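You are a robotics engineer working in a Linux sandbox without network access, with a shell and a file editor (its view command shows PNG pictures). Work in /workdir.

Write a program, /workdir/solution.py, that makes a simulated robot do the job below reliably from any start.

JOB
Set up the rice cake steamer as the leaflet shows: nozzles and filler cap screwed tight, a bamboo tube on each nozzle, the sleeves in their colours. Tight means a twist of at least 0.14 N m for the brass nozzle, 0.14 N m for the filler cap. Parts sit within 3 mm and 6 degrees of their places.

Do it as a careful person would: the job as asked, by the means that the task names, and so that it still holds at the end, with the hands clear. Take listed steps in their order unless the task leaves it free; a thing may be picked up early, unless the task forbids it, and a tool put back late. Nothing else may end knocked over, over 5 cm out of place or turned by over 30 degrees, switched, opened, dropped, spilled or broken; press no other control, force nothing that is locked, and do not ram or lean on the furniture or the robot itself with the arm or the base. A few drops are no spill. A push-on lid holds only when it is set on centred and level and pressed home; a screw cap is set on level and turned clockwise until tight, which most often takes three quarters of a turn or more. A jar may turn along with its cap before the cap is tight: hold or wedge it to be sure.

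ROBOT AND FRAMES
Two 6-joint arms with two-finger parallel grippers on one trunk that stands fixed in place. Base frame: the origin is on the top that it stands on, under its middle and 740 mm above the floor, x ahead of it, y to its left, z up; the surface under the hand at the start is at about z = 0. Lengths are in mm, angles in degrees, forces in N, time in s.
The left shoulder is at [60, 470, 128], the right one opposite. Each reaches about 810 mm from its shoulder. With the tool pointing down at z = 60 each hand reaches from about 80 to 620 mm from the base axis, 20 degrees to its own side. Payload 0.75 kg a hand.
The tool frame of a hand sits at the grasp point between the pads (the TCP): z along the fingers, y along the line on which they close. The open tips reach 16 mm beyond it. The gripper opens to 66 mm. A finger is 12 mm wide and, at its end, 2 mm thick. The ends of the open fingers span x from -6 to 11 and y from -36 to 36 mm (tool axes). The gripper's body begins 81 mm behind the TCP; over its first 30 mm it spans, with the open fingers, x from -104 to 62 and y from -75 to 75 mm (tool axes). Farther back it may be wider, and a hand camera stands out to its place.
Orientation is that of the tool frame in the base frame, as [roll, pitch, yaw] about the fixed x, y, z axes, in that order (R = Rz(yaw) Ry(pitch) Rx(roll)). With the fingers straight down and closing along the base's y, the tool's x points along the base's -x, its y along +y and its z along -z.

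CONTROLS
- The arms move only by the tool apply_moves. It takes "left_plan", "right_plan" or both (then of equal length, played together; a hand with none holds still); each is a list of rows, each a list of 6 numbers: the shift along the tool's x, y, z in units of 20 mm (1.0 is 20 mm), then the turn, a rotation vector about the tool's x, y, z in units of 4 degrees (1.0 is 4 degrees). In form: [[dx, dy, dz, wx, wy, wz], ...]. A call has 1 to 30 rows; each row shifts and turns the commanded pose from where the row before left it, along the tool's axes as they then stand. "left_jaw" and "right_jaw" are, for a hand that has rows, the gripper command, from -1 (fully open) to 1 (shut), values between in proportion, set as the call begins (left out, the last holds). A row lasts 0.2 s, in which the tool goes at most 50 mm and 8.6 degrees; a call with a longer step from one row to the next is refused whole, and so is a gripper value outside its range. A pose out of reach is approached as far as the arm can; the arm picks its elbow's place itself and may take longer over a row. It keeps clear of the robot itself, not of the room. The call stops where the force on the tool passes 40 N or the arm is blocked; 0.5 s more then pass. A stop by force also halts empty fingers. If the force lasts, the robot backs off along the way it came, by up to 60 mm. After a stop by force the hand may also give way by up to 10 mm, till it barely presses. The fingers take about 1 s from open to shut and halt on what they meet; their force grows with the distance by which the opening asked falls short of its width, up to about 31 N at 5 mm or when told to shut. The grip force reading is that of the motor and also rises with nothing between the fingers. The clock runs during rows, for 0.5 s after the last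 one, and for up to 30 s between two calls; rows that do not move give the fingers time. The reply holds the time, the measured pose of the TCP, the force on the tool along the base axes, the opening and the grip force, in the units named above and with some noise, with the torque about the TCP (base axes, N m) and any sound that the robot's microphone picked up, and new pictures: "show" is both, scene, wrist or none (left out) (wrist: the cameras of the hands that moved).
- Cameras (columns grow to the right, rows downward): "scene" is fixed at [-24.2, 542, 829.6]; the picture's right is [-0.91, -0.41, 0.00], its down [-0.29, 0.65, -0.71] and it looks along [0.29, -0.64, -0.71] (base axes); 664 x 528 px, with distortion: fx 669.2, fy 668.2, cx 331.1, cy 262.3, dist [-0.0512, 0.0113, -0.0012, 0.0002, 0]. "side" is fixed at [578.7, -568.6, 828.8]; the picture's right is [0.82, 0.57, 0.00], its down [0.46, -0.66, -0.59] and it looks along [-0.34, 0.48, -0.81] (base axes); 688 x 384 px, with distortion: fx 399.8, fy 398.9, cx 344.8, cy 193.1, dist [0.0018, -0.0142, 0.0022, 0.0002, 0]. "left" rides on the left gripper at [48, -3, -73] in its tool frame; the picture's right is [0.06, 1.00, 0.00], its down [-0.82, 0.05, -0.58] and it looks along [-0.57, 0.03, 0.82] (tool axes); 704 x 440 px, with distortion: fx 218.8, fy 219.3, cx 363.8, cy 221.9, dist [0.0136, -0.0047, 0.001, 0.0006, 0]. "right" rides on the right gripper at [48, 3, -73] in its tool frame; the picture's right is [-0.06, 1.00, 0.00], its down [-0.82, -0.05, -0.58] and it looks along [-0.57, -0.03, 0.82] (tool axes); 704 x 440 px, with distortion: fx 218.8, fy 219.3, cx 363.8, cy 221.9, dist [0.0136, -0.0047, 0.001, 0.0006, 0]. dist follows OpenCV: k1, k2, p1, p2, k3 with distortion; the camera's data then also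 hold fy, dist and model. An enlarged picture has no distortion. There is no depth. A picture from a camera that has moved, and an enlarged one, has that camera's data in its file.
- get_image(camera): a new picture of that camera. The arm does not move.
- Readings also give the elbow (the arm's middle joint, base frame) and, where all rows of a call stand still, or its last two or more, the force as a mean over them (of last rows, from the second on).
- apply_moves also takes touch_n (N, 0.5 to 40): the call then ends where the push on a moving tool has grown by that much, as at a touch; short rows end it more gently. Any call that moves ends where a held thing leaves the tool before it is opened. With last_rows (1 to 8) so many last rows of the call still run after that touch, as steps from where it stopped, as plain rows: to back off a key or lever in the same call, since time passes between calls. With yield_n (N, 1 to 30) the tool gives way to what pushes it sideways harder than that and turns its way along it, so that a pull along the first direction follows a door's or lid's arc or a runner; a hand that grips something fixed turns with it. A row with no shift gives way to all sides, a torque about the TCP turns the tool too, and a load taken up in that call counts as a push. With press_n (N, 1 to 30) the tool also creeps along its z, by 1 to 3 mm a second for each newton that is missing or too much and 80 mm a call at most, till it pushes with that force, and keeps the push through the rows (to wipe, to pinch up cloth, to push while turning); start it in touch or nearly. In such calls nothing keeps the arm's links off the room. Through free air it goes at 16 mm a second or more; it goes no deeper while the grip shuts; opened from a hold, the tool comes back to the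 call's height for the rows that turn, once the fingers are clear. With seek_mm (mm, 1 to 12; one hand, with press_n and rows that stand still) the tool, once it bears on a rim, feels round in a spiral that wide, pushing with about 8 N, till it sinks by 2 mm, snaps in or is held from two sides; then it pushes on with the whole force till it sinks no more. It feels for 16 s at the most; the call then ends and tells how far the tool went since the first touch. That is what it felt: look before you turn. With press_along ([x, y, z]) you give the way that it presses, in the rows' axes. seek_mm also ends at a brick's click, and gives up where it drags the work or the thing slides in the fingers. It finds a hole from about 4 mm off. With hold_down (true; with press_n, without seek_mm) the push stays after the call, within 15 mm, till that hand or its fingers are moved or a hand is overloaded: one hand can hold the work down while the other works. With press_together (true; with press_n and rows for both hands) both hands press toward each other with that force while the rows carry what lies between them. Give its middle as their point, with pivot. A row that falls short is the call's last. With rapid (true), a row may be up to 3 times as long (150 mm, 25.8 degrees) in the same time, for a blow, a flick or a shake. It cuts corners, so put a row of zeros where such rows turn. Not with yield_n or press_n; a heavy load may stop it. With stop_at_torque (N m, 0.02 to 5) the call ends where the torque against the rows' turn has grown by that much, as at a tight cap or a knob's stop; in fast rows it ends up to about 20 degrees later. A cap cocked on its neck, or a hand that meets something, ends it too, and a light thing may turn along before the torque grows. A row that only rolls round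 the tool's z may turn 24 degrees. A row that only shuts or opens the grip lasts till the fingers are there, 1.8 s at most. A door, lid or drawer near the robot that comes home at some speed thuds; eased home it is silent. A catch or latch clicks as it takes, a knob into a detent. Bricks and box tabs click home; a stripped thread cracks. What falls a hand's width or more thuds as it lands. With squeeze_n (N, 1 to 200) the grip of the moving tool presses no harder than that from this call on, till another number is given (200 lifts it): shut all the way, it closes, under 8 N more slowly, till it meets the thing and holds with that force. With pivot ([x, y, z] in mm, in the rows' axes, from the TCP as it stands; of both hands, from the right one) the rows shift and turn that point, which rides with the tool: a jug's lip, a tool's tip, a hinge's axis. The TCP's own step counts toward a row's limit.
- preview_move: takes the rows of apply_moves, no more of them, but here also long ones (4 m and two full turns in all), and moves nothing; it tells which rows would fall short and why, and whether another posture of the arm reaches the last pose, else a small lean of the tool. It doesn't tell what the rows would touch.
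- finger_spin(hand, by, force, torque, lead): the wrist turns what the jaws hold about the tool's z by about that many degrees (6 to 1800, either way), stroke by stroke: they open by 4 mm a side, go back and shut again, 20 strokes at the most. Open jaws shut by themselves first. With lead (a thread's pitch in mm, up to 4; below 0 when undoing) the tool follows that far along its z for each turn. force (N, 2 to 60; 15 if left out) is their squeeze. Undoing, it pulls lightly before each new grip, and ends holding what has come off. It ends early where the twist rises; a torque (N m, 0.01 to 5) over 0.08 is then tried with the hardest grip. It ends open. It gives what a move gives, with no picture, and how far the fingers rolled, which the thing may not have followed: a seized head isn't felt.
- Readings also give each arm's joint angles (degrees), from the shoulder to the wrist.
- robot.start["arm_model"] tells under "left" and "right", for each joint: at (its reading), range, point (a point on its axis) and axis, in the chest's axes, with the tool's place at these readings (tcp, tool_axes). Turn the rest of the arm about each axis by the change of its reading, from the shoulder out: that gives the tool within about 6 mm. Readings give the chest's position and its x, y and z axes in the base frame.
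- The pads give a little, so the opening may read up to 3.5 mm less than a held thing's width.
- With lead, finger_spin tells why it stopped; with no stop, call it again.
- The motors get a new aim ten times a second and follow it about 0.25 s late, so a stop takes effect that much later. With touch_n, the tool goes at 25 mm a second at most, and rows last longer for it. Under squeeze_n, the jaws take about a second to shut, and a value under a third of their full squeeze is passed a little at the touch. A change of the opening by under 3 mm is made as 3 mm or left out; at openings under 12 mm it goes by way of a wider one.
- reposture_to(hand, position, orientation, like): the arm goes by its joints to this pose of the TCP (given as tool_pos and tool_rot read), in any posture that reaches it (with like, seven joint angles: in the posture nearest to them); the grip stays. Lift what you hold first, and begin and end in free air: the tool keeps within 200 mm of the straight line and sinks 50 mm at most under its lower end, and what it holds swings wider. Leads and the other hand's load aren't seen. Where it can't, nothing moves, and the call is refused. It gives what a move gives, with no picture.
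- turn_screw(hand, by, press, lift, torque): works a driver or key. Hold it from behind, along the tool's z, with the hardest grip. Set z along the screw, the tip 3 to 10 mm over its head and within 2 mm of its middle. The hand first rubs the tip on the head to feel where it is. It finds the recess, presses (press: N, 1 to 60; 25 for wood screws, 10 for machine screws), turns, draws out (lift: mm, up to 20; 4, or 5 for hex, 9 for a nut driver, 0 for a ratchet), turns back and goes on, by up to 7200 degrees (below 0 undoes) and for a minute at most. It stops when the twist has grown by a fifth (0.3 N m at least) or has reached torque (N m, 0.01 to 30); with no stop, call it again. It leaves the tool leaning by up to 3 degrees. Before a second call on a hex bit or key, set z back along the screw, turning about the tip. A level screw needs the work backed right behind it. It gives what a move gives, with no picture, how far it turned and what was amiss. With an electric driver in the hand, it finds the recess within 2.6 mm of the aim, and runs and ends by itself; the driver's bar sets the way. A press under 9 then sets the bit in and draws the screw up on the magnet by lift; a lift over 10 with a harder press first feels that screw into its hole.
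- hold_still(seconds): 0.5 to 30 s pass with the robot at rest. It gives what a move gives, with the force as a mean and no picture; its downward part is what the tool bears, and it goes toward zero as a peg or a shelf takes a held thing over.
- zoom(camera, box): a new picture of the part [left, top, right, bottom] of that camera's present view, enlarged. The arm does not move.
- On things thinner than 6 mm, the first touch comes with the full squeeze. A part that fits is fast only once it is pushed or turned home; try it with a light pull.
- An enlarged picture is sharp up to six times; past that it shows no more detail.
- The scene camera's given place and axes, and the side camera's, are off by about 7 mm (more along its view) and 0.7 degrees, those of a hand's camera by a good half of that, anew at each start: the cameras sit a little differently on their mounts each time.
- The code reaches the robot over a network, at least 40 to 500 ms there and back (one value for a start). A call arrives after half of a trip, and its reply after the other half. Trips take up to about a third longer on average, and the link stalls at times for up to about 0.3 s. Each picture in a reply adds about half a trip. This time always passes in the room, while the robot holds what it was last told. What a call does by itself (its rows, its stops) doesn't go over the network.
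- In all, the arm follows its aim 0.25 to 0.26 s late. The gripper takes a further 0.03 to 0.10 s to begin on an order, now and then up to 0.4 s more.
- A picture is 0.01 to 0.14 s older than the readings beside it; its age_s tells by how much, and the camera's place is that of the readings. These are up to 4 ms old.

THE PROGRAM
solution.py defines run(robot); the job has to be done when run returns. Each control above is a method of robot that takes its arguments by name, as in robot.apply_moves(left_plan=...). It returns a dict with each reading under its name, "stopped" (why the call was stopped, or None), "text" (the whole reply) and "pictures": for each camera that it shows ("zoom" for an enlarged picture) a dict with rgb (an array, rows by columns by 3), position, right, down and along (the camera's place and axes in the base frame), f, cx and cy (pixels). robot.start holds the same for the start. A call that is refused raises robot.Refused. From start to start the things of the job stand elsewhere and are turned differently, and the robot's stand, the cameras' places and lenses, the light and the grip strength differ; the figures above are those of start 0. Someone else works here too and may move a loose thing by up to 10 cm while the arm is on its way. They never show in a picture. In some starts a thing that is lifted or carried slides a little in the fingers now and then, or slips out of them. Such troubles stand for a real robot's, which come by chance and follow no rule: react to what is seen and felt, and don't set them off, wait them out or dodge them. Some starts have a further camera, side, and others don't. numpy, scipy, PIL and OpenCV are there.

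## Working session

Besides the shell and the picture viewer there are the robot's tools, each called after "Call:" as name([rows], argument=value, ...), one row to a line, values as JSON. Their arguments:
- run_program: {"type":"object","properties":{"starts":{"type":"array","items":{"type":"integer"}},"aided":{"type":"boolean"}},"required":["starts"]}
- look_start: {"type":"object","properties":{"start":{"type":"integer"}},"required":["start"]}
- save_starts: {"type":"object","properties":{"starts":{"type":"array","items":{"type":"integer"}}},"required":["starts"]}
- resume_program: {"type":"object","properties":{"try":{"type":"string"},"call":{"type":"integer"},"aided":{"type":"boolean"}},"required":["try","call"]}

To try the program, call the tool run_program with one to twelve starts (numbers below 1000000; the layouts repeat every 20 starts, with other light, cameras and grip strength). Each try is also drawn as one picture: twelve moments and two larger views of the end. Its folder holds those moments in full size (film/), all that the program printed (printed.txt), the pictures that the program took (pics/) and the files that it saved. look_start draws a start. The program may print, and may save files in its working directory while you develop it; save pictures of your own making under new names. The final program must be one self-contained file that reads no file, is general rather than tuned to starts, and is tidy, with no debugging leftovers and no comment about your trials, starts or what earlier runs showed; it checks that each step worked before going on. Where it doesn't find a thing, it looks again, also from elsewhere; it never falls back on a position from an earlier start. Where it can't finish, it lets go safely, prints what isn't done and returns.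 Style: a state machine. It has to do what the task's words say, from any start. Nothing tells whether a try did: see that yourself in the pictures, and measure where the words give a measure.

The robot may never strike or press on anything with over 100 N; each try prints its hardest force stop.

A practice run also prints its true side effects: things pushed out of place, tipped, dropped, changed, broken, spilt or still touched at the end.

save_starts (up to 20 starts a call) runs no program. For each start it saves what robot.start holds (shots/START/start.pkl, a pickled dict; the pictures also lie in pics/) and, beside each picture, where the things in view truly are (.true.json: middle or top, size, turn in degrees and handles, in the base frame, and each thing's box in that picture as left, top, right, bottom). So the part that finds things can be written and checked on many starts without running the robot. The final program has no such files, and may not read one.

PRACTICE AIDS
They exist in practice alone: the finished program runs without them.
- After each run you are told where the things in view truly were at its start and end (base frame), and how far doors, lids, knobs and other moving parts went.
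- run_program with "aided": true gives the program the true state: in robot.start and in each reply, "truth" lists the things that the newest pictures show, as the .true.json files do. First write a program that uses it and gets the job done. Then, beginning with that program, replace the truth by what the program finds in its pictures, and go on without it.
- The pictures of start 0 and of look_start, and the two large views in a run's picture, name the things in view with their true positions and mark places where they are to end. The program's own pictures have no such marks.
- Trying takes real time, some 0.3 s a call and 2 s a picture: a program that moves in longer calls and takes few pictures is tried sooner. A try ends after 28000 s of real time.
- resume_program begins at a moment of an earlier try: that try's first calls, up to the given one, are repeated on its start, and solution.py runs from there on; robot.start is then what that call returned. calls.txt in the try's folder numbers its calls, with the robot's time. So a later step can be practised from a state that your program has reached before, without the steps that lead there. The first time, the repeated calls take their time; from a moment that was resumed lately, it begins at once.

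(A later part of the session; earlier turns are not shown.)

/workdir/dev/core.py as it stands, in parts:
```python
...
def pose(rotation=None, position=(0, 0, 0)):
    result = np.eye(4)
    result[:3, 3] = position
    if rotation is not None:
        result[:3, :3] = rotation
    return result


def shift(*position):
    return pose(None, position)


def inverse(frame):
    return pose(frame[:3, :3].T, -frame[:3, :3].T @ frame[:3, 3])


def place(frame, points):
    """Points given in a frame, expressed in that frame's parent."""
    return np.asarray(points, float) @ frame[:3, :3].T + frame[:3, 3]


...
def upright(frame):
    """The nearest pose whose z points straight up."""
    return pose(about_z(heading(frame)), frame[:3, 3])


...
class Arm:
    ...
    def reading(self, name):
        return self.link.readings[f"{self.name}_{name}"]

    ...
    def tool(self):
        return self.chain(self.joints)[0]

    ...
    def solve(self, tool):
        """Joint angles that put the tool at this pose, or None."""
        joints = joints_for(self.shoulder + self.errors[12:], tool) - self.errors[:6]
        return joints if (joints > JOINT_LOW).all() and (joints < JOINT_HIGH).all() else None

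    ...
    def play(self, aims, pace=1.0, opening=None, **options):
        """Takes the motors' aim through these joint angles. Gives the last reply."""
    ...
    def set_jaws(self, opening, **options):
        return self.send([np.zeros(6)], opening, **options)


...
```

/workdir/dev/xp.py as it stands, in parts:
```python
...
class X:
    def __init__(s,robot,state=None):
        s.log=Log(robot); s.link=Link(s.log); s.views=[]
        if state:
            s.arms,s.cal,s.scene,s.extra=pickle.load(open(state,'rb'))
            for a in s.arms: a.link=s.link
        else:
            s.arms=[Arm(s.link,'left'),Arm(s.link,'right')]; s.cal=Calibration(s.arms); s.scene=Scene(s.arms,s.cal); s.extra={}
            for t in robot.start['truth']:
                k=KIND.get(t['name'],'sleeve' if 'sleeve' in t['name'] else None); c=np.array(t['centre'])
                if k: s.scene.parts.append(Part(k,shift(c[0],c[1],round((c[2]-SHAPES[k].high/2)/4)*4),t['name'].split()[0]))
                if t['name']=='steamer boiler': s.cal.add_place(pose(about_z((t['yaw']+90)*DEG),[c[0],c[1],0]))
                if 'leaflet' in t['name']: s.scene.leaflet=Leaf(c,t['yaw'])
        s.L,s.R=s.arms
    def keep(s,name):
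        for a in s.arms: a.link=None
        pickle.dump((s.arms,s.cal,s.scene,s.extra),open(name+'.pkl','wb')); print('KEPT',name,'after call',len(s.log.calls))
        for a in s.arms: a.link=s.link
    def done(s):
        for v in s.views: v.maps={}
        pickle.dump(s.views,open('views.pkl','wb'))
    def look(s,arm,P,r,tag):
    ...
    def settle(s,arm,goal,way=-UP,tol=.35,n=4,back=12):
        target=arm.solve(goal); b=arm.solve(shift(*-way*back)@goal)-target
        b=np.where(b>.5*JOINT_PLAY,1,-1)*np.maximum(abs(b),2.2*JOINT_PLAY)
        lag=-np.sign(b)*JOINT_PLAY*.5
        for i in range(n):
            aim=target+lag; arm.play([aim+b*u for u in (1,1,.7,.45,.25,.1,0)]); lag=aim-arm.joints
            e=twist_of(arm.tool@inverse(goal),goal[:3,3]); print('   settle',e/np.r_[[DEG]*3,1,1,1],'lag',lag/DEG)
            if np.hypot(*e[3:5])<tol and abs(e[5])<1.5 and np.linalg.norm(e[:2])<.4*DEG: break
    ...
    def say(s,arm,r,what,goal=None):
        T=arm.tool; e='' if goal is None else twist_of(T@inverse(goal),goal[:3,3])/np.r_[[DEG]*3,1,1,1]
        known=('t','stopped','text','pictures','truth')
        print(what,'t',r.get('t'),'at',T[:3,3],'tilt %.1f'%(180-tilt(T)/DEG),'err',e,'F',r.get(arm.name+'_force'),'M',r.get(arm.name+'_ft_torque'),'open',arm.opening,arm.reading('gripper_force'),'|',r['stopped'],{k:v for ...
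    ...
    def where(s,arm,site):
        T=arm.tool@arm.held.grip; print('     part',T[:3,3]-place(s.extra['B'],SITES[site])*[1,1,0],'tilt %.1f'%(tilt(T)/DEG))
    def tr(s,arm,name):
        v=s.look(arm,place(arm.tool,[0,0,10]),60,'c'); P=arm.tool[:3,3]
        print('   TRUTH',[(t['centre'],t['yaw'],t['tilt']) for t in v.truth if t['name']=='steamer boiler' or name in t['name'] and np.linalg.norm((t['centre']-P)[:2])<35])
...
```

```bash
cd /workdir && cat runs/012_start3/printed.txt | cut -c1-260; cat dev/dv.py; cat tile.py
```

```text
tube 0.67
   truth tube [198.0, -281.0, 59.0] yaw -129.0 tilt 0 est [ 193.27 -282.64   59.24]
   settle [-0.17  0.27  0.07 -2.04 -1.46 -2.83] lag [-0.    0.49 -0.27  0.02 -0.12  0.11]
   settle [-0.12 -0.01 -0.04 -0.57  0.06  0.47] lag [-0.31  0.53 -0.17  0.28 -0.34 -0.34]
line t 444.4 at [ 192.03 -284.05   90.88] tilt 24.1 err [ 0.09 -0.22  0.15  0.3   0.05  0.38] F [-0.8, 1.3, 5.5] M [-0.32, 0.14, 0.05] open 45.9 0.0 | None {"right joints allow a turn about the tool's z of": [170.0, -170.0]}
shut t 445.6 at [ 191.8  -283.97   89.73] tilt 23.9 err [-0.19 -0.15 -0.3  -0.5   0.18 -0.77] F [2.1, -0.1, 6.8] M [-0.31, 0.39, 0.0] open 29.8 28.3 | None {"right joints allow a turn about the tool's z of": [170.0, -170.0]}
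line t 447.1 at [ 189.27 -285.84   97.78] tilt 22.9 err [-0.73  0.75  0.7  -2.53 -1.88 -6.95] F [0.8, 1.8, -8.4] M [0.24, -0.23, 0.01] open 29.8 27.9 | None {"right joints allow a turn about the tool's z of": [170.0, -170.0]}
line t 448.7 at [ 189.69 -286.96  157.28] tilt 22.9 err [ 0.02  0.01 -0.66  0.42 -1.12 -0.5 ] F [1.2, 0.4, -7.1] M [0.3, -0.12, -0.03] open 29.8 28.0 | None {"right joints allow a turn about the tool's z of": [170.0, -170.0]}
held 0.711882722803132 [-0.06 -0.01 -0.   -0.89 -0.16  0.05]
   truth tube [195.0, -284.0, 127.0] yaw -129.0 tilt 1 est [ 190.61 -286.13  127.08]
boiler 0.79 232 [-0.02  0.04  0.18 -0.73 -0.03 -0.11] [56, 38, 0, 58, 31]
   truth boiler [247.0, -4.0, 45.0] yaw -92.0 tilt 0 est [243.16  -6.19  44.89]
held 0.7529700202690925 [-0.04 -0.1  -0.   -0.39  0.14  0.16]
   truth tube [256.0, -57.0, 203.0] yaw -114.0 tilt 0 est [252.29 -59.39 203.58]
   settle [-0.23 -0.35  0.36 -1.21  0.94  1.63] lag [-0.23  0.24  0.71  0.58 -0.6   0.08]
   settle [-0.    0.24 -0.03  0.38  0.14  0.37] lag [-0.09  0.13  0.95  0.3  -0.84  0.22]
   settle [-0.06  0.06 -0.11 -0.21  0.24 -1.4 ] lag [-0.14  0.03  0.82  0.35 -0.69  0.05]
     part [ -0.3    0.14 121.6 ] tilt 0.1
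KEPT over2 after call 16
line t 458.3 at [253.59 -57.89 203.1 ] tilt 23.6 err [-0.06  0.13  0.06 -0.65 -0.52  1.2 ] F [1.3, 0.7, 4.2] M [-0.3, 0.11, 0.02] open 29.8 27.9 | None {"right joints allow a turn about the tool's z of": [180.0, -160.0]}
     part [ -1.14  -0.46 117.8 ] tilt 0.2
line t 459.2 at [253.34 -58.09 198.71] tilt 23.7 err [ 0.07 -0.13 -0.11 -0.25 -0.2   0.61] F [1.9, 0.4, 6.0] M [-0.3, 0.15, 0.01] open 29.8 27.8 | None {"right joints allow a turn about the tool's z of": [180.0, -160.0]}
     part [ -1.2   -0.56 113.41] tilt 0.1
line t 460.0 at [253.57 -57.68 195.59] tilt 23.8 err [ 0.09 -0.03  0.12  0.24  0.41  1.88] F [1.5, 2.5, 8.2] M [-0.49, 0.17, 0.07] open 29.8 28.3 | None {"right joints allow a turn about the tool's z of": [180.0, -160.0]}
     part [ -0.93  -0.02 110.29] tilt 0.1
line t 460.9 at [254.58 -55.39 195.07] tilt 24.9 err [ 1.   -0.48  0.01  1.    2.29  4.49] F [3.1, 6.8, 13.4] M [-0.48, 0.03, 0.06] open 29.8 28.1 | None {"right joints allow a turn about the tool's z of": [180.0, -160.0]}
     part [  0.79   3.76 109.81] tilt 1.1
line t 461.7 at [254.52 -55.04 193.33] tilt 25.5 err [ 0.53 -0.3  -0.01 -0.06  0.35  3.25] F [2.6, 5.5, 14.8] M [-0.47, -0.04, 0.07] open 29.4 27.8 | None {"right joints allow a turn about the tool's z of": [180.0, -160.0]}
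     part [  1.17   4.9  108.09] tilt 1.7
line t 462.6 at [255.04 -53.98 192.16] tilt 26.1 err [ 0.53 -0.28  0.19  0.52  1.05  3.83] F [2.4, 5.5, 18.1] M [-0.49, 0.05, 0.07] open 29.4 27.6 | None {"right joints allow a turn about the tool's z of": [180.0, -160.0]}
     part [  2.11   6.75 106.96] tilt 2.3
line t 463.4 at [255.24 -53.14 190.19] tilt 26.6 err [ 0.5  -0.08  0.08  0.2   0.84  3.03] F [0.9, 2.5, 19.4] M [-0.48, 0.04, 0.04] open 29.4 28.6 | None {"right joints allow a turn about the tool's z of": [180.0, -160.0]}
     part [  2.43   8.34 105.03] tilt 2.8
   TRUTH [([247.0, -4.0, 45.0], -92.0, 0), ([260.0, -51.0, 160.0], -116.0, 5)]
KEPT on2 after call 24
line t 467.7 at [252.23 -57.83 228.32] tilt 25.4 err [ -1.05   0.64   0.06  -3.23  -4.69 -31.99] F [1.2, 1.2, -6.6] M [0.29, -0.03, -0.02] open 43.7 0.0 | None {"right joints allow a turn about the tool's z of": [180.0, -160.0]}
boiler 0.61 387 [-0.05  0.02  0.3  -0.54  0.24 -0.28] [59, 59, 38, 13, 35]
   truth boiler [247.0, -4.0, 45.0] yaw -92.0 tilt 0 est [243.37  -5.95  44.72]
   TRUTH [([247.0, -4.0, 45.0], -92.0, 0), ([260.0, -51.0, 160.0], -116.0, 5)]
KEPT done2 after call 28
tube 0.79
   truth tube [257.0, -293.0, 59.0] yaw -88.0 tilt 0 est [ 251.98 -295.59   59.37]
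   settle [ 1.56 -0.75  0.08  0.21  2.14  3.77] lag [ 0.47  1.16  0.02 -1.23  0.62  0.93]
   settle [ 0.16  0.05  0.25 -0.04 -0.63  0.76] lag [ 0.89  1.31  0.04 -1.73  0.38  1.79]
   settle [-0.07  0.05  0.   -0.36  0.62 -0.7 ] lag [ 0.64  1.19  0.   -1.59  0.5   1.49]
   settle [ 0.12  0.15 -0.21  0.37 -0.34 -0.22] lag [ 0.9   1.14 -0.01 -1.85  0.5   1.64]
line t 481.5 at [ 251.08 -294.93   90.15] tilt 24.2 err [ 0.25  0.02  0.56 -0.29  2.47 -0.49] F [0.2, -0.9, 6.2] M [-0.25, 0.2, 0.12] open 46.5 0.0 | None {"right joints allow a turn about the tool's z of": [200.0, -140.0]}
shut t 482.8 at [ 250.85 -294.71   89.95] tilt 24.2 err [ 0.44  0.26  0.5  -0.16  2.35 -0.69] F [-3.5, -1.1, 1.6] M [0.19, -0.22, -0.11] open 29.4 28.3 | None {"right joints allow a turn about the tool's z of": [200.0, -140.0]}
line t 484.2 at [ 247.99 -297.21   97.93] tilt 23.1 err [-0.81  0.81 -0.19 -2.85 -2.49 -7.01] F [2.4, 1.4, -7.5] M [0.24, -0.21, -0.11] open 29.4 27.7 | None {"right joints allow a turn about the tool's z of": [200.0, -150.0]}
line t 485.9 at [ 247.21 -299.28  157.2 ] tilt 22.9 err [-0.25 -0.   -0.12 -0.79 -2.07 -0.73] F [1.3, 1.5, -7.8] M [0.26, -0.21, -0.04] open 29.4 28.6 | None {"right joints allow a turn about the tool's z of": [190.0, -150.0]}
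held 0.709277325274296 [-0.03 -0.07 -0.    0.12 -0.26 -0.55]
   truth tube [252.0, -297.0, 127.0] yaw -89.0 tilt 1 est [ 247.86 -299.36  126.25]
boiler 0.77 165 [-0.02 -0.    0.71 -0.41 -0.36 -0.94] [27, 52, 42, 0, 0]
   truth boiler [247.0, -4.0, 45.0] yaw -92.0 tilt 0 est [243.49  -6.54  44.06]
held 0.7556284655737032 [ 0.02 -0.06  0.   -0.23  0.54  0.17]
   truth tube [301.0, -9.0, 209.0] yaw -75.0 tilt 1 est [297.76 -11.02 208.82]
   settle [ 0.32 -1.1  -0.45  4.24 -1.84  7.17] lag [ 0.31  0.79  0.77  1.06 -0.33 -0.47]
   settle [-0.18  0.16 -0.05 -0.15 -1.24 -0.82] lag [ 0.38  0.88  0.54  1.   -0.43 -0.45]
   settle [ 0.14 -0.16  0.07 -0.64  1.19 -0.45] lag [ 0.22  0.85  0.46  1.11 -0.11 -0.53]
   settle [-0.3   0.1  -0.11  0.38 -0.44  0.3 ] lag [ 0.25  0.69  0.83  1.22 -0.63 -0.67]
     part [  0.23  -0.9  123.3 ] tilt 0.3
KEPT over1 after call 46
line t 498.0 at [296.29  -8.11 204.64] tilt 23.8 err [ 0.   -0.   -0.07 -0.16  0.29  0.4 ] F [1.2, 1.7, 4.0] M [-0.37, 0.06, 0.01] open 29.4 27.5 | None {"right joints allow a turn about the tool's z of": [180.0, -160.0]}
     part [  0.08  -0.6  118.7 ] tilt 0.3
line t 498.9 at [295.92  -8.02 200.33] tilt 23.8 err [ 0.03  0.1   0.17 -0.37  0.09  0.69] F [1.3, 1.8, 6.1] M [-0.43, 0.16, 0.03] open 29.4 28.2 | None {"right joints allow a turn about the tool's z of": [180.0, -160.0]}
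     part [ -0.43  -0.46 114.39] tilt 0.3
line t 499.7 at [296.65  -6.16 199.65] tilt 24.5 err [ 0.62 -0.32  0.19  0.73  1.86  4.32] F [3.1, 6.0, 10.9] M [-0.53, 0.14, 0.06] open 29.4 28.1 | None {"right joints allow a turn about the tool's z of": [180.0, -160.0]}
     part [  0.78   2.33 113.71] tilt 0.4
line t 500.6 at [296.79  -5.11 198.78] tilt 25.2 err [ 0.63 -0.33 -0.01  0.14  1.06  4.13] F [4.7, 7.4, 14.3] M [-0.48, 0.12, 0.03] open 29.4 28.0 | None {"right joints allow a turn about the tool's z of": [180.0, -160.0]}
     part [  1.41   4.33 112.85] tilt 1.1
line t 501.4 at [297.02  -4.25 197.72] tilt 25.8 err [ 0.57 -0.21 -0.07  0.24  0.85  3.94] F [3.5, 7.4, 16.4] M [-0.48, 0.11, 0.08] open 29.4 27.8 | None {"right joints allow a turn about the tool's z of": [180.0, -160.0]}
     part [  1.96   6.03 111.81] tilt 1.7
line t 502.3 at [297.16  -4.1  197.06] tilt 26.4 err [ 0.56 -0.21 -0.07  0.14  0.15  4.34] F [3.6, 5.0, 20.0] M [-0.49, 0.09, 0.11] open 29.4 27.4 | None {"right joints allow a turn about the tool's z of": [180.0, -160.0]}
     part [  2.41   7.03 111.18] tilt 2.3
line t 503.1 at [297.69  -2.44 195.89] tilt 27.0 err [ 0.56 -0.21 -0.07  0.53  1.66  3.83] F [3.8, 7.0, 21.4] M [-0.54, 0.14, -0.01] open 29.4 27.9 | None {"right joints allow a turn about the tool's z of": [180.0, -160.0]}
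     part [  3.27   9.53 110.05] tilt 2.9
   TRUTH [([247.0, -4.0, 45.0], -92.0, 0), ([301.0, -2.0, 165.0], -75.0, 6)]
KEPT on1 after call 54
line t 507.9 at [294.64  -7.22 227.5 ] tilt 25.9 err [ -0.73   0.63  -0.05  -2.77  -3.85 -38.02] F [-0.1, 1.1, -6.4] M [0.3, -0.08, -0.02] open 44.6 0.1 | None {"right joints allow a turn about the tool's z of": [180.0, -160.0]}
boiler 0.67 162 [-0.01 -0.01  0.73 -0.07 -0.39 -0.89] [26, 51, 9, 18, 0]
   truth boiler [247.0, -4.0, 45.0] yaw -92.0 tilt 0 est [243.83  -6.57  44.11]
   TRUTH [([247.0, -4.0, 45.0], -92.0, 0), ([301.0, -2.0, 165.0], -75.0, 6)]
KEPT done1 after call 58
tube 0.75
   truth tube [344.0, -292.0, 59.0] yaw -89.0 tilt 0 est [ 339.42 -295.21   59.17]
   settle [ 2.28 -0.9   0.5   1.64  0.95  7.01] lag [ 1.44  1.19  0.2  -3.03  0.02  3.19]
   settle [ 0.1  -0.12 -0.14  0.37  0.06  1.06] lag [ 1.46  1.3   0.27 -3.03  0.02  3.06]
line t 517.7 at [ 337.35 -292.86   91.55] tilt 24.3 err [ 0.33  0.16  0.4  -1.48  3.73  1.12] F [1.8, -0.2, 5.1] M [-0.14, 0.22, 0.14] open 44.6 0.1 | None {"right joints allow a turn about the tool's z of": [220.0, -130.0]}
shut t 519.0 at [ 336.92 -292.56   89.49] tilt 24.1 err [ 0.24  0.1   0.83 -1.55  4.09 -0.95] F [-1.9, -1.9, 4.3] M [-0.13, 0.01, 0.07] open 29.4 27.7 | None {"right joints allow a turn about the tool's z of": [220.0, -130.0]}
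line t 520.4 at [ 333.07 -294.55   94.48] tilt 22.9 err [ -0.58   1.34   0.1   -3.84  -1.99 -10.01] F [1.1, 2.1, -9.3] M [0.14, -0.3, -0.14] open 29.4 28.3 | None {"right joints allow a turn about the tool's z of": [210.0, -130.0]}
line t 522.2 at [ 333.19 -298.22  154.42] tilt 22.6 err [-0.45 -0.14 -0.78  0.12 -3.66 -0.05] F [0.7, 1.3, -6.7] M [0.18, -0.3, -0.1] open 29.4 27.9 | None {"right joints allow a turn about the tool's z of": [210.0, -140.0]}
held 0.5798617635629791 [-0.04 -0.01 -0.    0.2  -0.48 -0.47]
   truth tube [338.0, -297.0, 125.0] yaw -89.0 tilt 2 est [ 333.61 -299.26  124.04]
boiler 0.32 115 [ 0.   -0.   -0.55  0.47 -1.   -0.05] [15, 17, 5, 0, 0]
   truth boiler [247.0, -4.0, 45.0] yaw -92.0 tilt 0 est [244.35  -7.19  44.95]
held 0.33164586702035315 [-0.04 -0.01 -0.   -0.52 -0.46 -1.23]
   truth tube [312.0, 16.0, 208.0] yaw -68.0 tilt 24 est [310.53  22.22 206.07]
   settle [-0.7  -1.11 -0.82  5.47 -1.52  0.14] lag [ 0.17 -0.02  0.89  1.73 -0.71 -0.64]
   settle [ 0.17 -0.15 -0.02  0.37  0.51 -0.25] lag [ 0.16  0.    0.76  1.83 -0.38 -0.66]
   settle [ 0.26  0.1   0.1  -0.41  0.51  2.51] lag [ 0.18  0.06  1.1   1.59 -0.58 -0.55]
   settle [-0.09  0.03  0.01 -0.6  -0.92  0.27] lag [ 0.15  0.23  0.9   1.59 -0.64 -0.56]
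     part [ -0.66  -1.05 123.28] tilt 0.1
KEPT over0 after call 74
line t 536.6 at [259.57  43.18 206.16] tilt 24.1 err [0.12 0.06 0.08 0.23 0.29 0.87] F [1.3, 2.6, 4.8] M [-0.36, 0.04, 0.02] open 29.8 27.8 | None {"right joints allow a turn about the tool's z of": [170.0, -170.0]}
     part [ -0.5   -0.56 119.15] tilt 0.1
line t 537.5 at [259.12  42.85 200.19] tilt 23.9 err [-0.19  0.06 -0.07 -0.45 -0.33 -0.97] F [1.4, 2.9, 5.5] M [-0.31, 0.06, 0.0] open 29.8 27.5 | None {"right joints allow a turn about the tool's z of": [170.0, -170.0]}
     part [ -1.05  -1.18 113.18] tilt 0.2
line t 538.3 at [259.77  43.97 197.56] tilt 24.2 err [ 0.25 -0.19 -0.02  0.65  1.12  2.37] F [1.3, 2.1, 5.1] M [-0.28, 0.2, -0.01] open 29.8 28.8 | None {"right joints allow a turn about the tool's z of": [170.0, -170.0]}
     part [ -0.11   0.32 110.55] tilt 0.1
line t 539.2 at [259.8   44.06 192.15] tilt 24.3 err [ 0.09 -0.03  0.04  0.03  0.09 -0.41] F [0.5, 2.5, 4.5] M [-0.33, 0.19, 0.02] open 29.8 28.1 | None {"right joints allow a turn about the tool's z of": [170.0, -170.0]}
     part [ -0.04   0.56 105.14] tilt 0.2
line t 540.0 at [260.15  44.47 189.53] tilt 24.5 err [ 0.16 -0.15  0.08  0.36  0.41  2.38] F [0.5, 1.3, 7.0] M [-0.39, 0.13, -0.01] open 29.4 27.9 | None {"right joints allow a turn about the tool's z of": [170.0, -170.0]}
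     part [  0.54   1.2  102.52] tilt 0.4
line t 540.9 at [261.55  47.04 187.43] tilt 25.4 err [ 0.88 -0.23 -0.21  1.4   2.57  2.9 ] F [3.9, 10.6, 11.9] M [-0.42, 0.13, 0.03] open 29.4 28.3 | None {"right joints allow a turn about the tool's z of": [170.0, -170.0]}
     part [  2.3    5.1  100.42] tilt 1.3
line t 541.7 at [262.09  47.88 186.67] tilt 26.1 err [ 0.63 -0.06 -0.38  0.54  0.85  4.24] F [5.7, 13.5, 14.3] M [-0.35, 0.29, 0.01] open 29.4 27.9 | None {"right joints allow a turn about the tool's z of": [170.0, -170.0]}
     part [ 2.94  6.9  99.67] tilt 1.9
   TRUTH [([247.0, -4.0, 45.0], -92.0, 0), ([262.0, 39.0, 157.0], -67.0, 30)]
KEPT on0 after call 82
line t 546.5 at [261.16  43.09 242.09] tilt 23.9 err [ -2.06   0.51   0.01  -0.42  -4.89 -14.56] F [-6.1, -14.7, -6.9] M [0.33, -0.06, 0.01] open 44.6 0.1 | None {"right joints allow a turn about the tool's z of": [170.0, -170.0]}
boiler 0.52 93 [ 0.01 -0.    0.22 -0.21 -0.4   0.09] [14, 6, 19, 4, 4]
   truth boiler [247.0, -4.0, 45.0] yaw -92.0 tilt 0 est [243.69  -6.57  45.09]
   TRUTH [([247.0, -4.0, 45.0], -92.0, 0)]
KEPT done0 after call 86
import sys,pickle,time; sys.path.insert(0,'/workdir/dev'); sys.path.insert(0,'/workdir')
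from core import *
import core
from tile import tile
np.set_printoptions(precision=2,suppress=True,linewidth=200)
def rpy(a): a=np.radians(a); return about_z(a[2])@about_y(a[1])@turn([a[0],0,0])
def draw(v,fits,z=1,gain=1):
    im=cv2.resize(np.clip(v.image*gain,0,255).astype(np.uint8)[:,:,::-1],None,fx=z,fy=z,interpolation=cv2.INTER_CUBIC).copy()
    cs,_=cv2.findContours(v.masked,cv2.RETR_LIST,cv2.CHAIN_APPROX_SIMPLE); cv2.drawContours(im,[(c*z).astype(np.int32) for c in cs],-1,(255,200,0),1)
    for f in fits if isinstance(fits,list) else [fits]:
        if f is None or not len(f.points): continue
        for p,g in zip(v.project(place(f.pose,f.points)),f.marks):
            cv2.circle(im,(int(round(((p[0]+.5)*z-.5)*4)),int(round(((p[1]+.5)*z-.5)*4))),5,(0,255,0) if g>.5 else (255,0,255),-1,cv2.LINE_AA,2)
    return im
def show(ims,cols=3,scale=.65,labels=None,out='a'): cv2.imwrite(f'/workdir/v/{out}.png',tile(ims,cols,scale,labels))
def oldviews(run,tag):
    st,calls=pickle.load(open(f'/workdir/runs/{run}/log.pkl','rb')); out=[]
    for name,k,r,last,tg in calls:
        if name=='zoom' and tg==tag:
            v=View(r['pictures']['zoom']); v.hand=k['camera']; v.read=last; v.truth=r.get('truth'); out.append(v)
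    return st,out
def mount(h):
    s=1 if h=='left' else -1; A=np.array([[.059*s,.9983,0],[-.8165,.0483*s,-.5753],[-.5743,.034*s,.8179]]).T; U,_,V=np.linalg.svd(A)
    return pose(U@V,(47.7,-3*s,-74.15))
import sys,cv2,numpy as np
def tile(ims,cols=2,scale=1.0,labels=None):
    ims=[cv2.imread(i) if isinstance(i,str) else i for i in ims]
    h=max(i.shape[0] for i in ims); w=max(i.shape[1] for i in ims)
    rows=(len(ims)+cols-1)//cols
    c=np.zeros((rows*h,cols*w,3),np.uint8)
    for k,i in enumerate(ims):
        y,x=(k//cols)*h,(k%cols)*w
        c[y:y+i.shape[0],x:x+i.shape[1]]=i
        if labels: cv2.putText(c,str(labels[k]),(x+4,y+int(18/scale)),0,0.55/scale,(0,255,255),max(1,int(1/scale)))
    if scale!=1: c=cv2.resize(c,None,fx=scale,fy=scale,interpolation=cv2.INTER_AREA)
    return c
if __name__=='__main__':
    out,cols,scale=sys.argv[1],int(sys.argv[2]),float(sys.argv[3])
    fs=sys.argv[4:]
    cv2.imwrite(out,tile(fs,cols,scale,[f.split('/')[-1][:-4] for f in fs]))
```

View /workdir/start0/pics/000_scene.png

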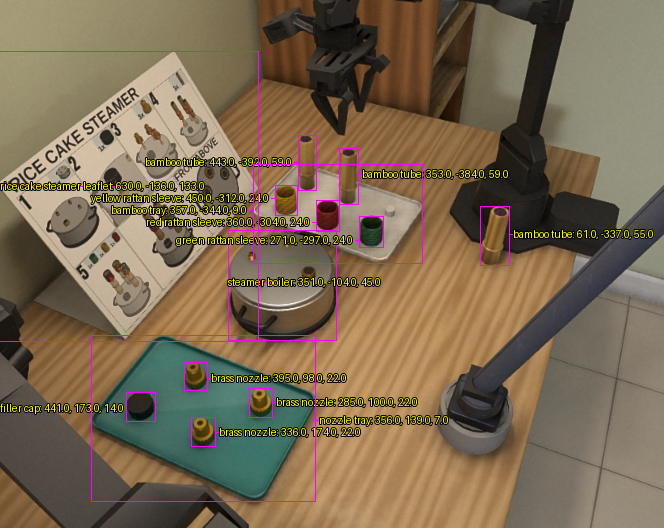

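View /workdir/runs/012_start3/film.png

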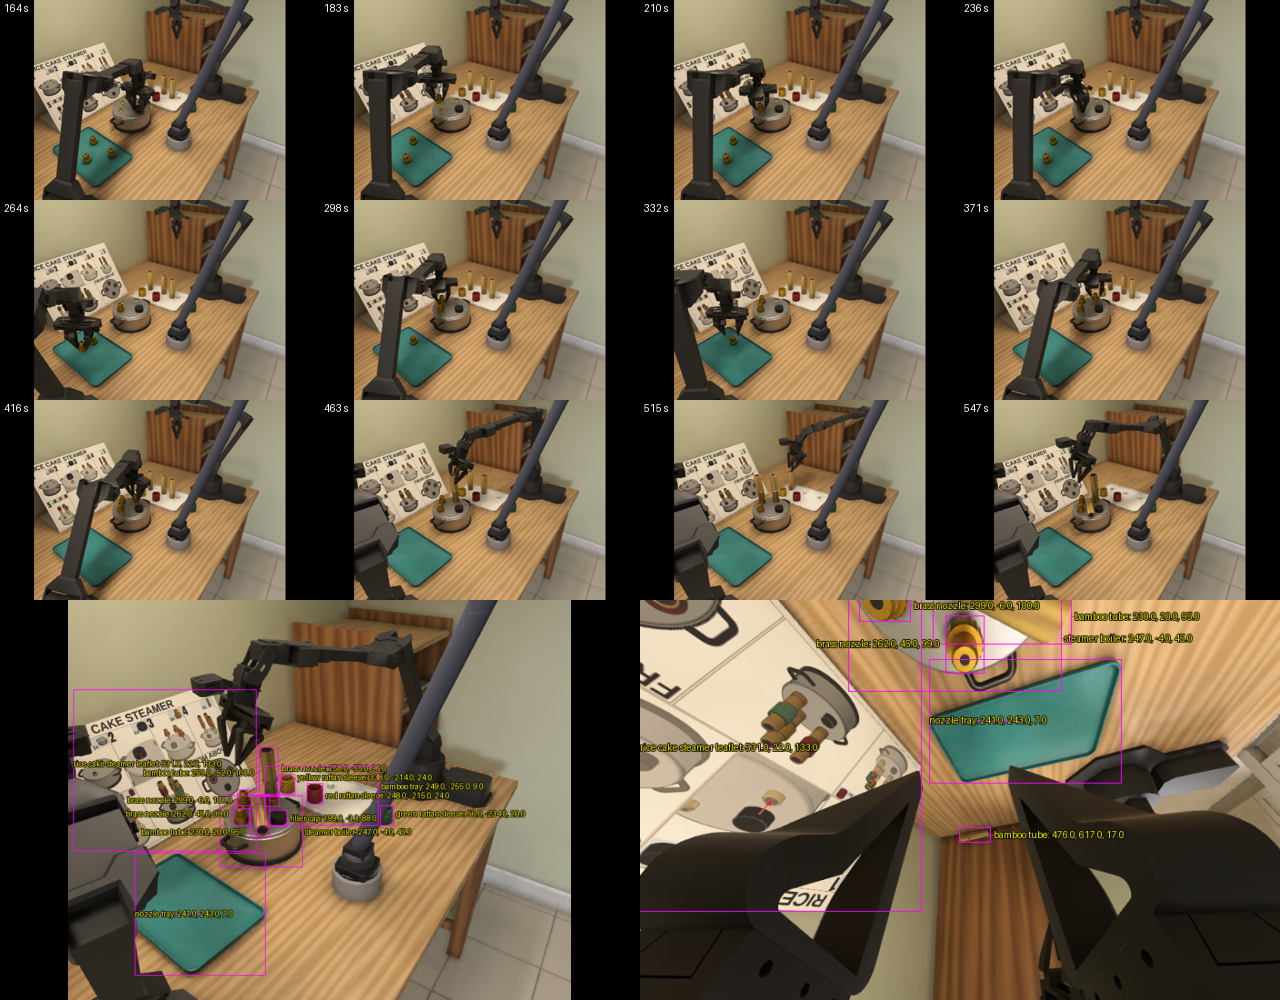

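```bash
cd /workdir && ls runs/002_start0/pics runs/003_start0/pics runs/012_start3/pics runs/012_start3/film v | head -150; tail -12 runs/012_start3/calls.txt | cut -c1-200
```

```text
runs/002_start0/pics:
000_left.json
000_left.png
000_right.json
000_right.png
000_scene.json
000_scene.png
000_side.json
000_side.png
001_zoom.json
001_zoom.png
002_zoom.json
002_zoom.png
003_zoom.json
003_zoom.png
004_zoom.json
004_zoom.png
005_zoom.json
005_zoom.png
006_zoom.json
006_zoom.png
007_zoom.json
007_zoom.png
008_zoom.json
008_zoom.png
009_zoom.json
009_zoom.png
010_zoom.json
010_zoom.png
011_zoom.json
011_zoom.png

runs/003_start0/pics:
000_left.json
000_left.png
000_right.json
000_right.png
000_scene.json
000_scene.png
000_side.json
000_side.png

runs/012_start3/film:
00_164s.png
01_183s.png
02_210s.png
03_236s.png
04_264s.png
05_298s.png
06_332s.png
07_371s.png
08_416s.png
09_463s.png
10_515s.png
11_547s.png

runs/012_start3/pics:
322_zoom.json
322_zoom.png
325_zoom.json
325_zoom.png
333_zoom.json
333_zoom.png
335_zoom.json
335_zoom.png
336_zoom.json
336_zoom.png
348_zoom.json
348_zoom.png
351_zoom.json
351_zoom.png
352_zoom.json
352_zoom.png
354_zoom.json
354_zoom.png
363_zoom.json
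363_zoom.png
366_zoom.json
366_zoom.png
367_zoom.json
367_zoom.png
379_zoom.json
379_zoom.png
382_zoom.json
382_zoom.png
383_zoom.json
383_zoom.png
385_zoom.json
385_zoom.png
393_zoom.json
393_zoom.png
395_zoom.json
395_zoom.png
396_zoom.json
396_zoom.png
408_zoom.json
408_zoom.png
412_zoom.json
412_zoom.png
413_zoom.json
413_zoom.png

v:
a.png
b.png
c.png
scene0.png
scene1.png
scene2.png
scene3.png
scene4.png
349 536.6 s apply_moves
350 537.5 s apply_moves
351 538.3 s apply_moves
352 539.2 s apply_moves
353 540.0 s apply_moves
354 540.9 s apply_moves
355 541.7 s apply_moves
356 541.9 s zoom
357 543.8 s apply_moves
358 546.5 s apply_moves
359 546.6 s zoom
360 546.8 s zoom
```

```bash
cd /workdir && python3 tile.py v/a.png 4 0.6 runs/002_start0/pics/0{01,02,03,04,05,06,07,08,09,10,11}_zoom.png && python3 tile.py v/b.png 4 0.55 runs/012_start3/pics/{322,325,335,336,348,351,352,366,379,382,396,408}_zoom.png
```

```text
(no output)
```

View /workdir/v/a.png

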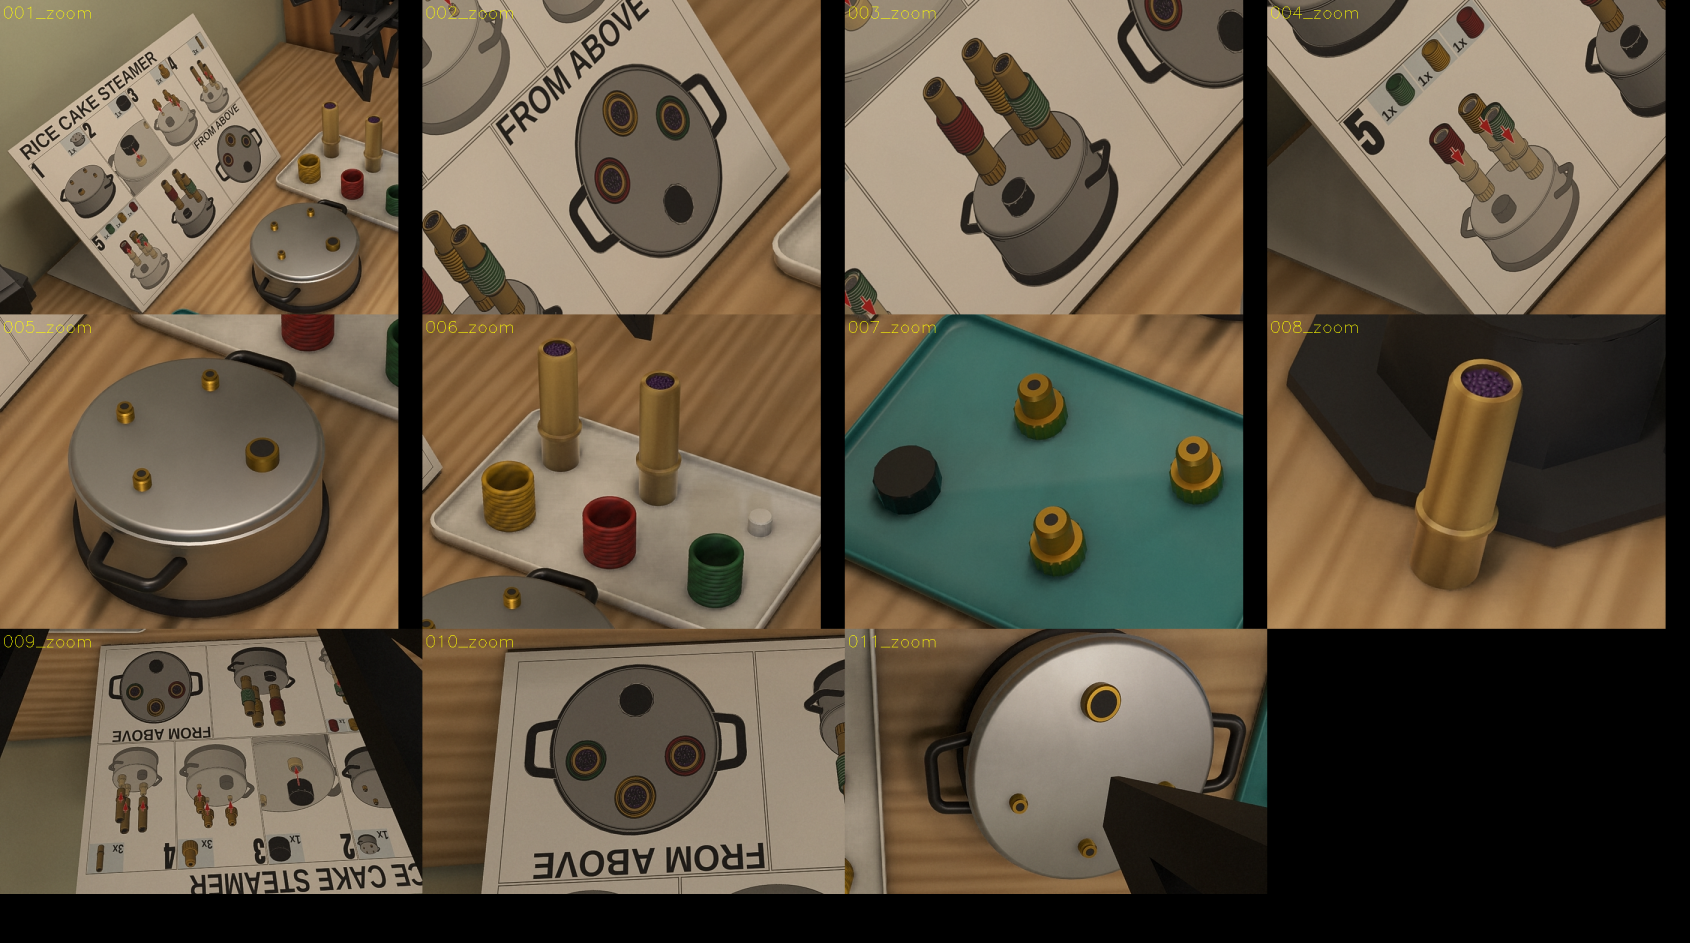

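View /workdir/v/b.png

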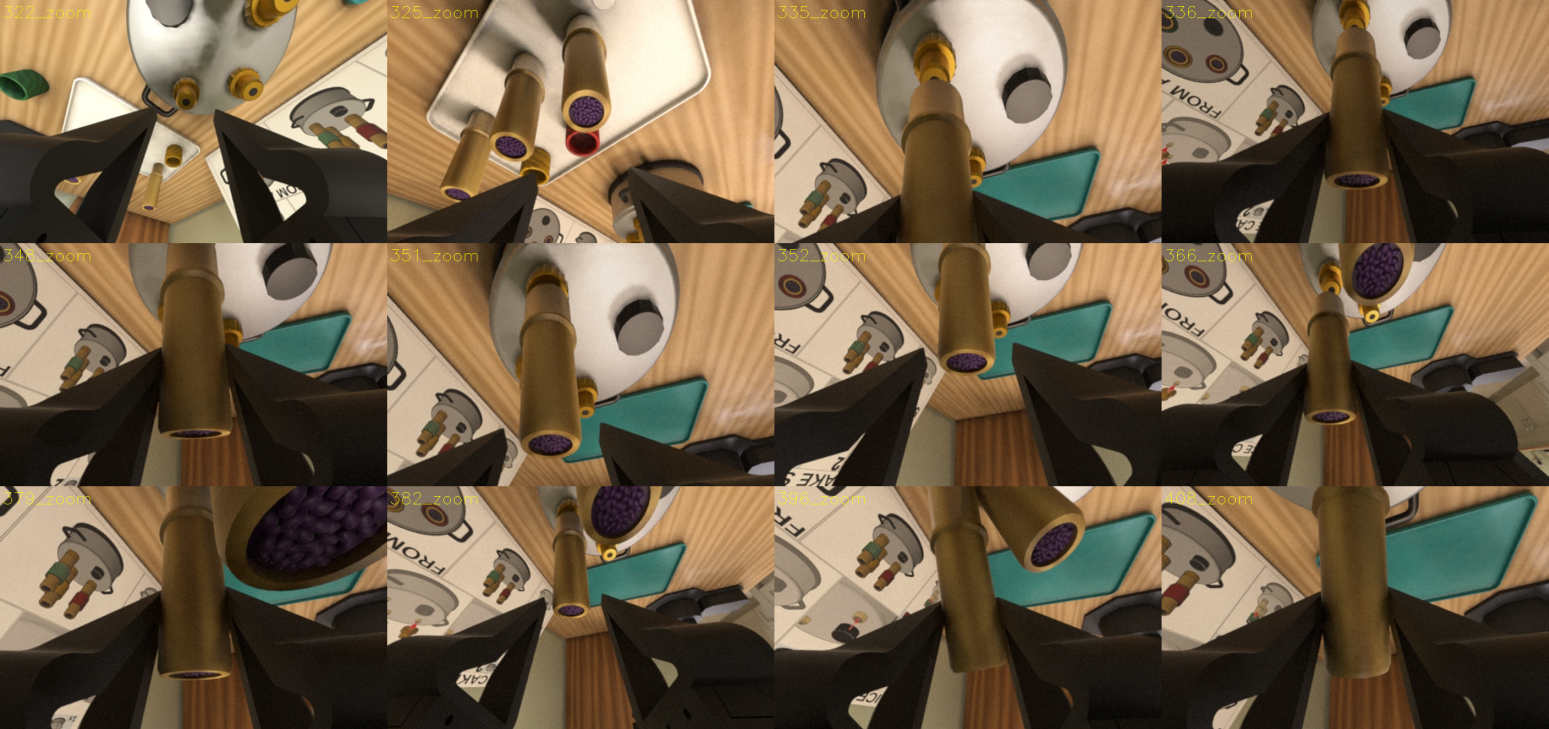

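```bash
cd /workdir && python3 - <<'E'
import re
s=open('dev/xp.py').read()
s=s.replace("    def done(s):\n","    def done(s):\n        pickle.dump(s.rec,open('rec.pkl','wb'))\n")
s=s.replace("        s.L,s.R=s.arms\n","        s.L,s.R=s.arms; s.rec=[]\n    def note(s,arm,tag=''): s.rec.append((arm.name,arm.aim.copy(),arm.joints,np.array(arm.reading('force')),np.array(arm.reading('ft_torque')),tag))\n")
s=s.replace("        T=arm.tool; e='' if goal","        s.note(arm,what); T=arm.tool; e='' if goal")
s=s.replace("lag=aim-arm.joints\n            e=","lag=aim-arm.joints; s.note(arm,'settle')\n            e=")
open('dev/xp.py','w').write(s)
E
cat > solution.py <<'E'
import sys; sys.path.insert(0,'/workdir/dev')
from xp import *
def run(robot):
    x=X(robot,'/workdir/runs/012_start3/over2.pkl'); L,R=x.arms
    try:
        n=R.held; site=2
        G=pose(upright(R.tool@n.grip)[:3,:3],place(x.extra['B'],SITES[site])*[1,1,0])
        for z in (118,115,113,111,110,109):
            goal=shift(0,0,z)@G@inverse(n.grip)
            lag=R.aim-R.joints
            r=R.play([R.solve(goal)+lag],.1); x.say(R,r,'z%d'%z,goal); x.where(R,site); print((R.aim-R.joints)/DEG)
        x.tr(R,'tube'); x.keep('touch')
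        R.set_jaws(36); r=R.set_jaws(36); x.say(R,r,'open'); x.tr(R,'tube'); x.keep('open')
        # stiffness data in free air
        for k in range(6):
            for s in (1,-1):
                d=np.zeros(6); d[k]=s*.25*DEG
                r=R.play([R.aim+d]); x.say(R,r,'k%d'%k)
                R.play([R.aim-d])
    finally: x.done()
E
```

```text
(no output)
```

Call:
resume_program(try="012_start3", call=290, aided=true)

```text
start 3: the program ran to its end; ended at 485 s after 34 calls; force stops 0; side effects: none; picture: runs/013_start3/film.png
truly, at the start (base frame, mm): steamer boiler middle [248.0, -5.0, 45.0], turned -92.0 degrees; bamboo tube middle [198.0, -281.0, 59.0], turned -129.0 degrees; red rattan sleeve middle [255.0, -213.0, 24.0], turned -88.0 degrees; bamboo tube middle [257.0, -293.0, 59.0], turned -88.0 degrees; yellow rattan sleeve middle [345.0, -210.0, 24.0], turned -88.0 degrees; bamboo tube middle [347.0, -290.0, 59.0], turned -88.0 degrees; green rattan sleeve middle [56.0, -234.0, 20.0], turned 63.0 degrees; brass nozzle middle [168.0, 209.0, 22.0], turned -95.0 degrees; brass nozzle middle [224.0, 279.0, 22.0], turned -95.0 degrees; brass nozzle middle [277.0, 199.0, 22.0], turned -95.0 degrees; filler cap middle [329.0, 270.0, 14.0], turned -95.0 degrees; rice cake steamer leaflet middle [531.0, 22.0, 133.0], turned -93.0 degrees; bamboo tray middle [256.0, -253.0, 9.0], turned -88.0 degrees; nozzle tray middle [241.0, 243.0, 7.0], turned -95.0 degrees
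truly, at the end (base frame, mm): steamer boiler middle [247.0, -4.0, 45.0], turned -92.0 degrees; bamboo tube middle [259.0, -54.0, 165.0], turned -114.0 degrees; red rattan sleeve middle [255.0, -213.0, 24.0], turned -88.0 degrees; bamboo tube middle [257.0, -293.0, 59.0], turned -88.0 degrees; yellow rattan sleeve middle [345.0, -210.0, 24.0], turned -88.0 degrees; bamboo tube middle [347.0, -290.0, 59.0], turned -88.0 degrees; green rattan sleeve middle [56.0, -234.0, 20.0], turned 63.0 degrees; brass nozzle middle [262.0, 45.0, 99.0], turned 108.0 degrees; brass nozzle middle [299.0, -6.0, 100.0], turned -48.0 degrees; brass nozzle middle [258.0, -55.0, 96.0], turned -5.0 degrees; filler cap middle [199.0, -3.0, 88.0], turned -55.0 degrees; bamboo tray middle [256.0, -253.0, 9.0], turned -88.0 degrees; rice cake steamer leaflet middle [531.0, 22.0, 133.0], turned -93.0 degrees; nozzle tray middle [241.0, 243.0, 7.0], turned -95.0 degrees
ll 7
open t 464.8 at [254.45 -58.12 192.04] tilt 23.3 err  F [-3.0, -3.1, -0.3] M [0.22, -0.22, -0.03] open 35.6 0.1 | None {"right joints allow a turn about the tool's z of": [180.0, -160.0]}
   TRUTH [([247.0, -4.0, 45.0], -92.0, 0), ([259.0, -54.0, 165.0], -115.0, 0)]
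KEPT open after call 10
k0 t 465.8 at [254.45 -58.12 191.94] tilt 23.3 err  F [-1.9, -3.6, -1.2] M [0.31, -0.12, -0.03] open 35.6 0.1 | None {"right joints allow a turn about the tool's z of": [180.0, -160.0]}
k0 t 467.5 at [256.3  -58.93 191.03] tilt 23.2 err  F [-4.2, -3.7, -1.1] M [0.28, -0.26, -0.03] open 35.6 0.1 | None {"right joints allow a turn about the tool's z of": [180.0, -160.0]}
k1 t 469.2 at [256.39 -58.44 189.25] tilt 23.0 err  F [-2.4, -4.0, 1.4] M [-0.17, 0.15, 0.01] open 35.6 0.1 | None {"right joints allow a turn about the tool's z of": [180.0, -160.0]}
k1 t 470.9 at [256.49 -58.34 189.25] tilt 23.0 err  F [-0.8, -1.6, -1.8] M [0.25, -0.08, -0.03] open 35.6 0.1 | None {"right joints allow a turn about the tool's z of": [180.0, -160.0]}
k2 t 472.6 at [256.58 -58.03 189.33] tilt 23.1 err  F [2.3, 3.5, 4.1] M [-0.26, 0.17, 0.01] open 35.6 0.4 | None {"right joints allow a turn about the tool's z of": [180.0, -160.0]}
k2 t 474.3 at [256.41 -58.55 190.16] tilt 22.9 err  F [-3.4, -7.7, -4.5] M [0.31, -0.07, -0.04] open 35.6 0.0 | None {"right joints allow a turn about the tool's z of": [180.0, -160.0]}
k3 t 476.0 at [256.32 -58.35 190.16] tilt 22.9 err  F [-0.3, 0.9, 2.1] M [-0.25, 0.25, 0.03] open 35.6 0.1 | None {"right joints allow a turn about the tool's z of": [180.0, -160.0]}
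k3 t 477.7 at [256.31 -58.25 189.96] tilt 22.9 err  F [1.7, 4.0, 4.4] M [-0.29, 0.18, -0.02] open 35.6 0.1 | None {"right joints allow a turn about the tool's z of": [180.0, -160.0]}
k4 t 479.4 at [256.2  -58.86 188.68] tilt 22.8 err  F [3.6, 5.5, 3.6] M [-0.31, 0.18, 0.02] open 35.6 0.2 | None {"right joints allow a turn about the tool's z of": [180.0, -160.0]}
k4 t 481.1 at [256.61 -58.55 188.77] tilt 22.9 err  F [1.5, 0.6, 3.1] M [-0.24, 0.19, 0.01] open 35.6 0.1 | None {"right joints allow a turn about the tool's z of": [180.0, -160.0]}
k5 t 482.7 at [256.5  -58.44 188.76] tilt 23.0 err  F [-0.9, 0.6, 0.8] M [0.07, 0.09, 0.03] open 35.6 0.0 | None {"right joints allow a turn about the tool's z of": [180.0, -160.0]}
k5 t 484.4 at [256.5  -58.44 188.66] tilt 23.0 err  F [0.2, 0.1, -0.1] M [0.03, 0.06, 0.02] open 35.6 0.1 | None {"right joints allow a turn about the tool's z of": [180.0, -160.0]}
```

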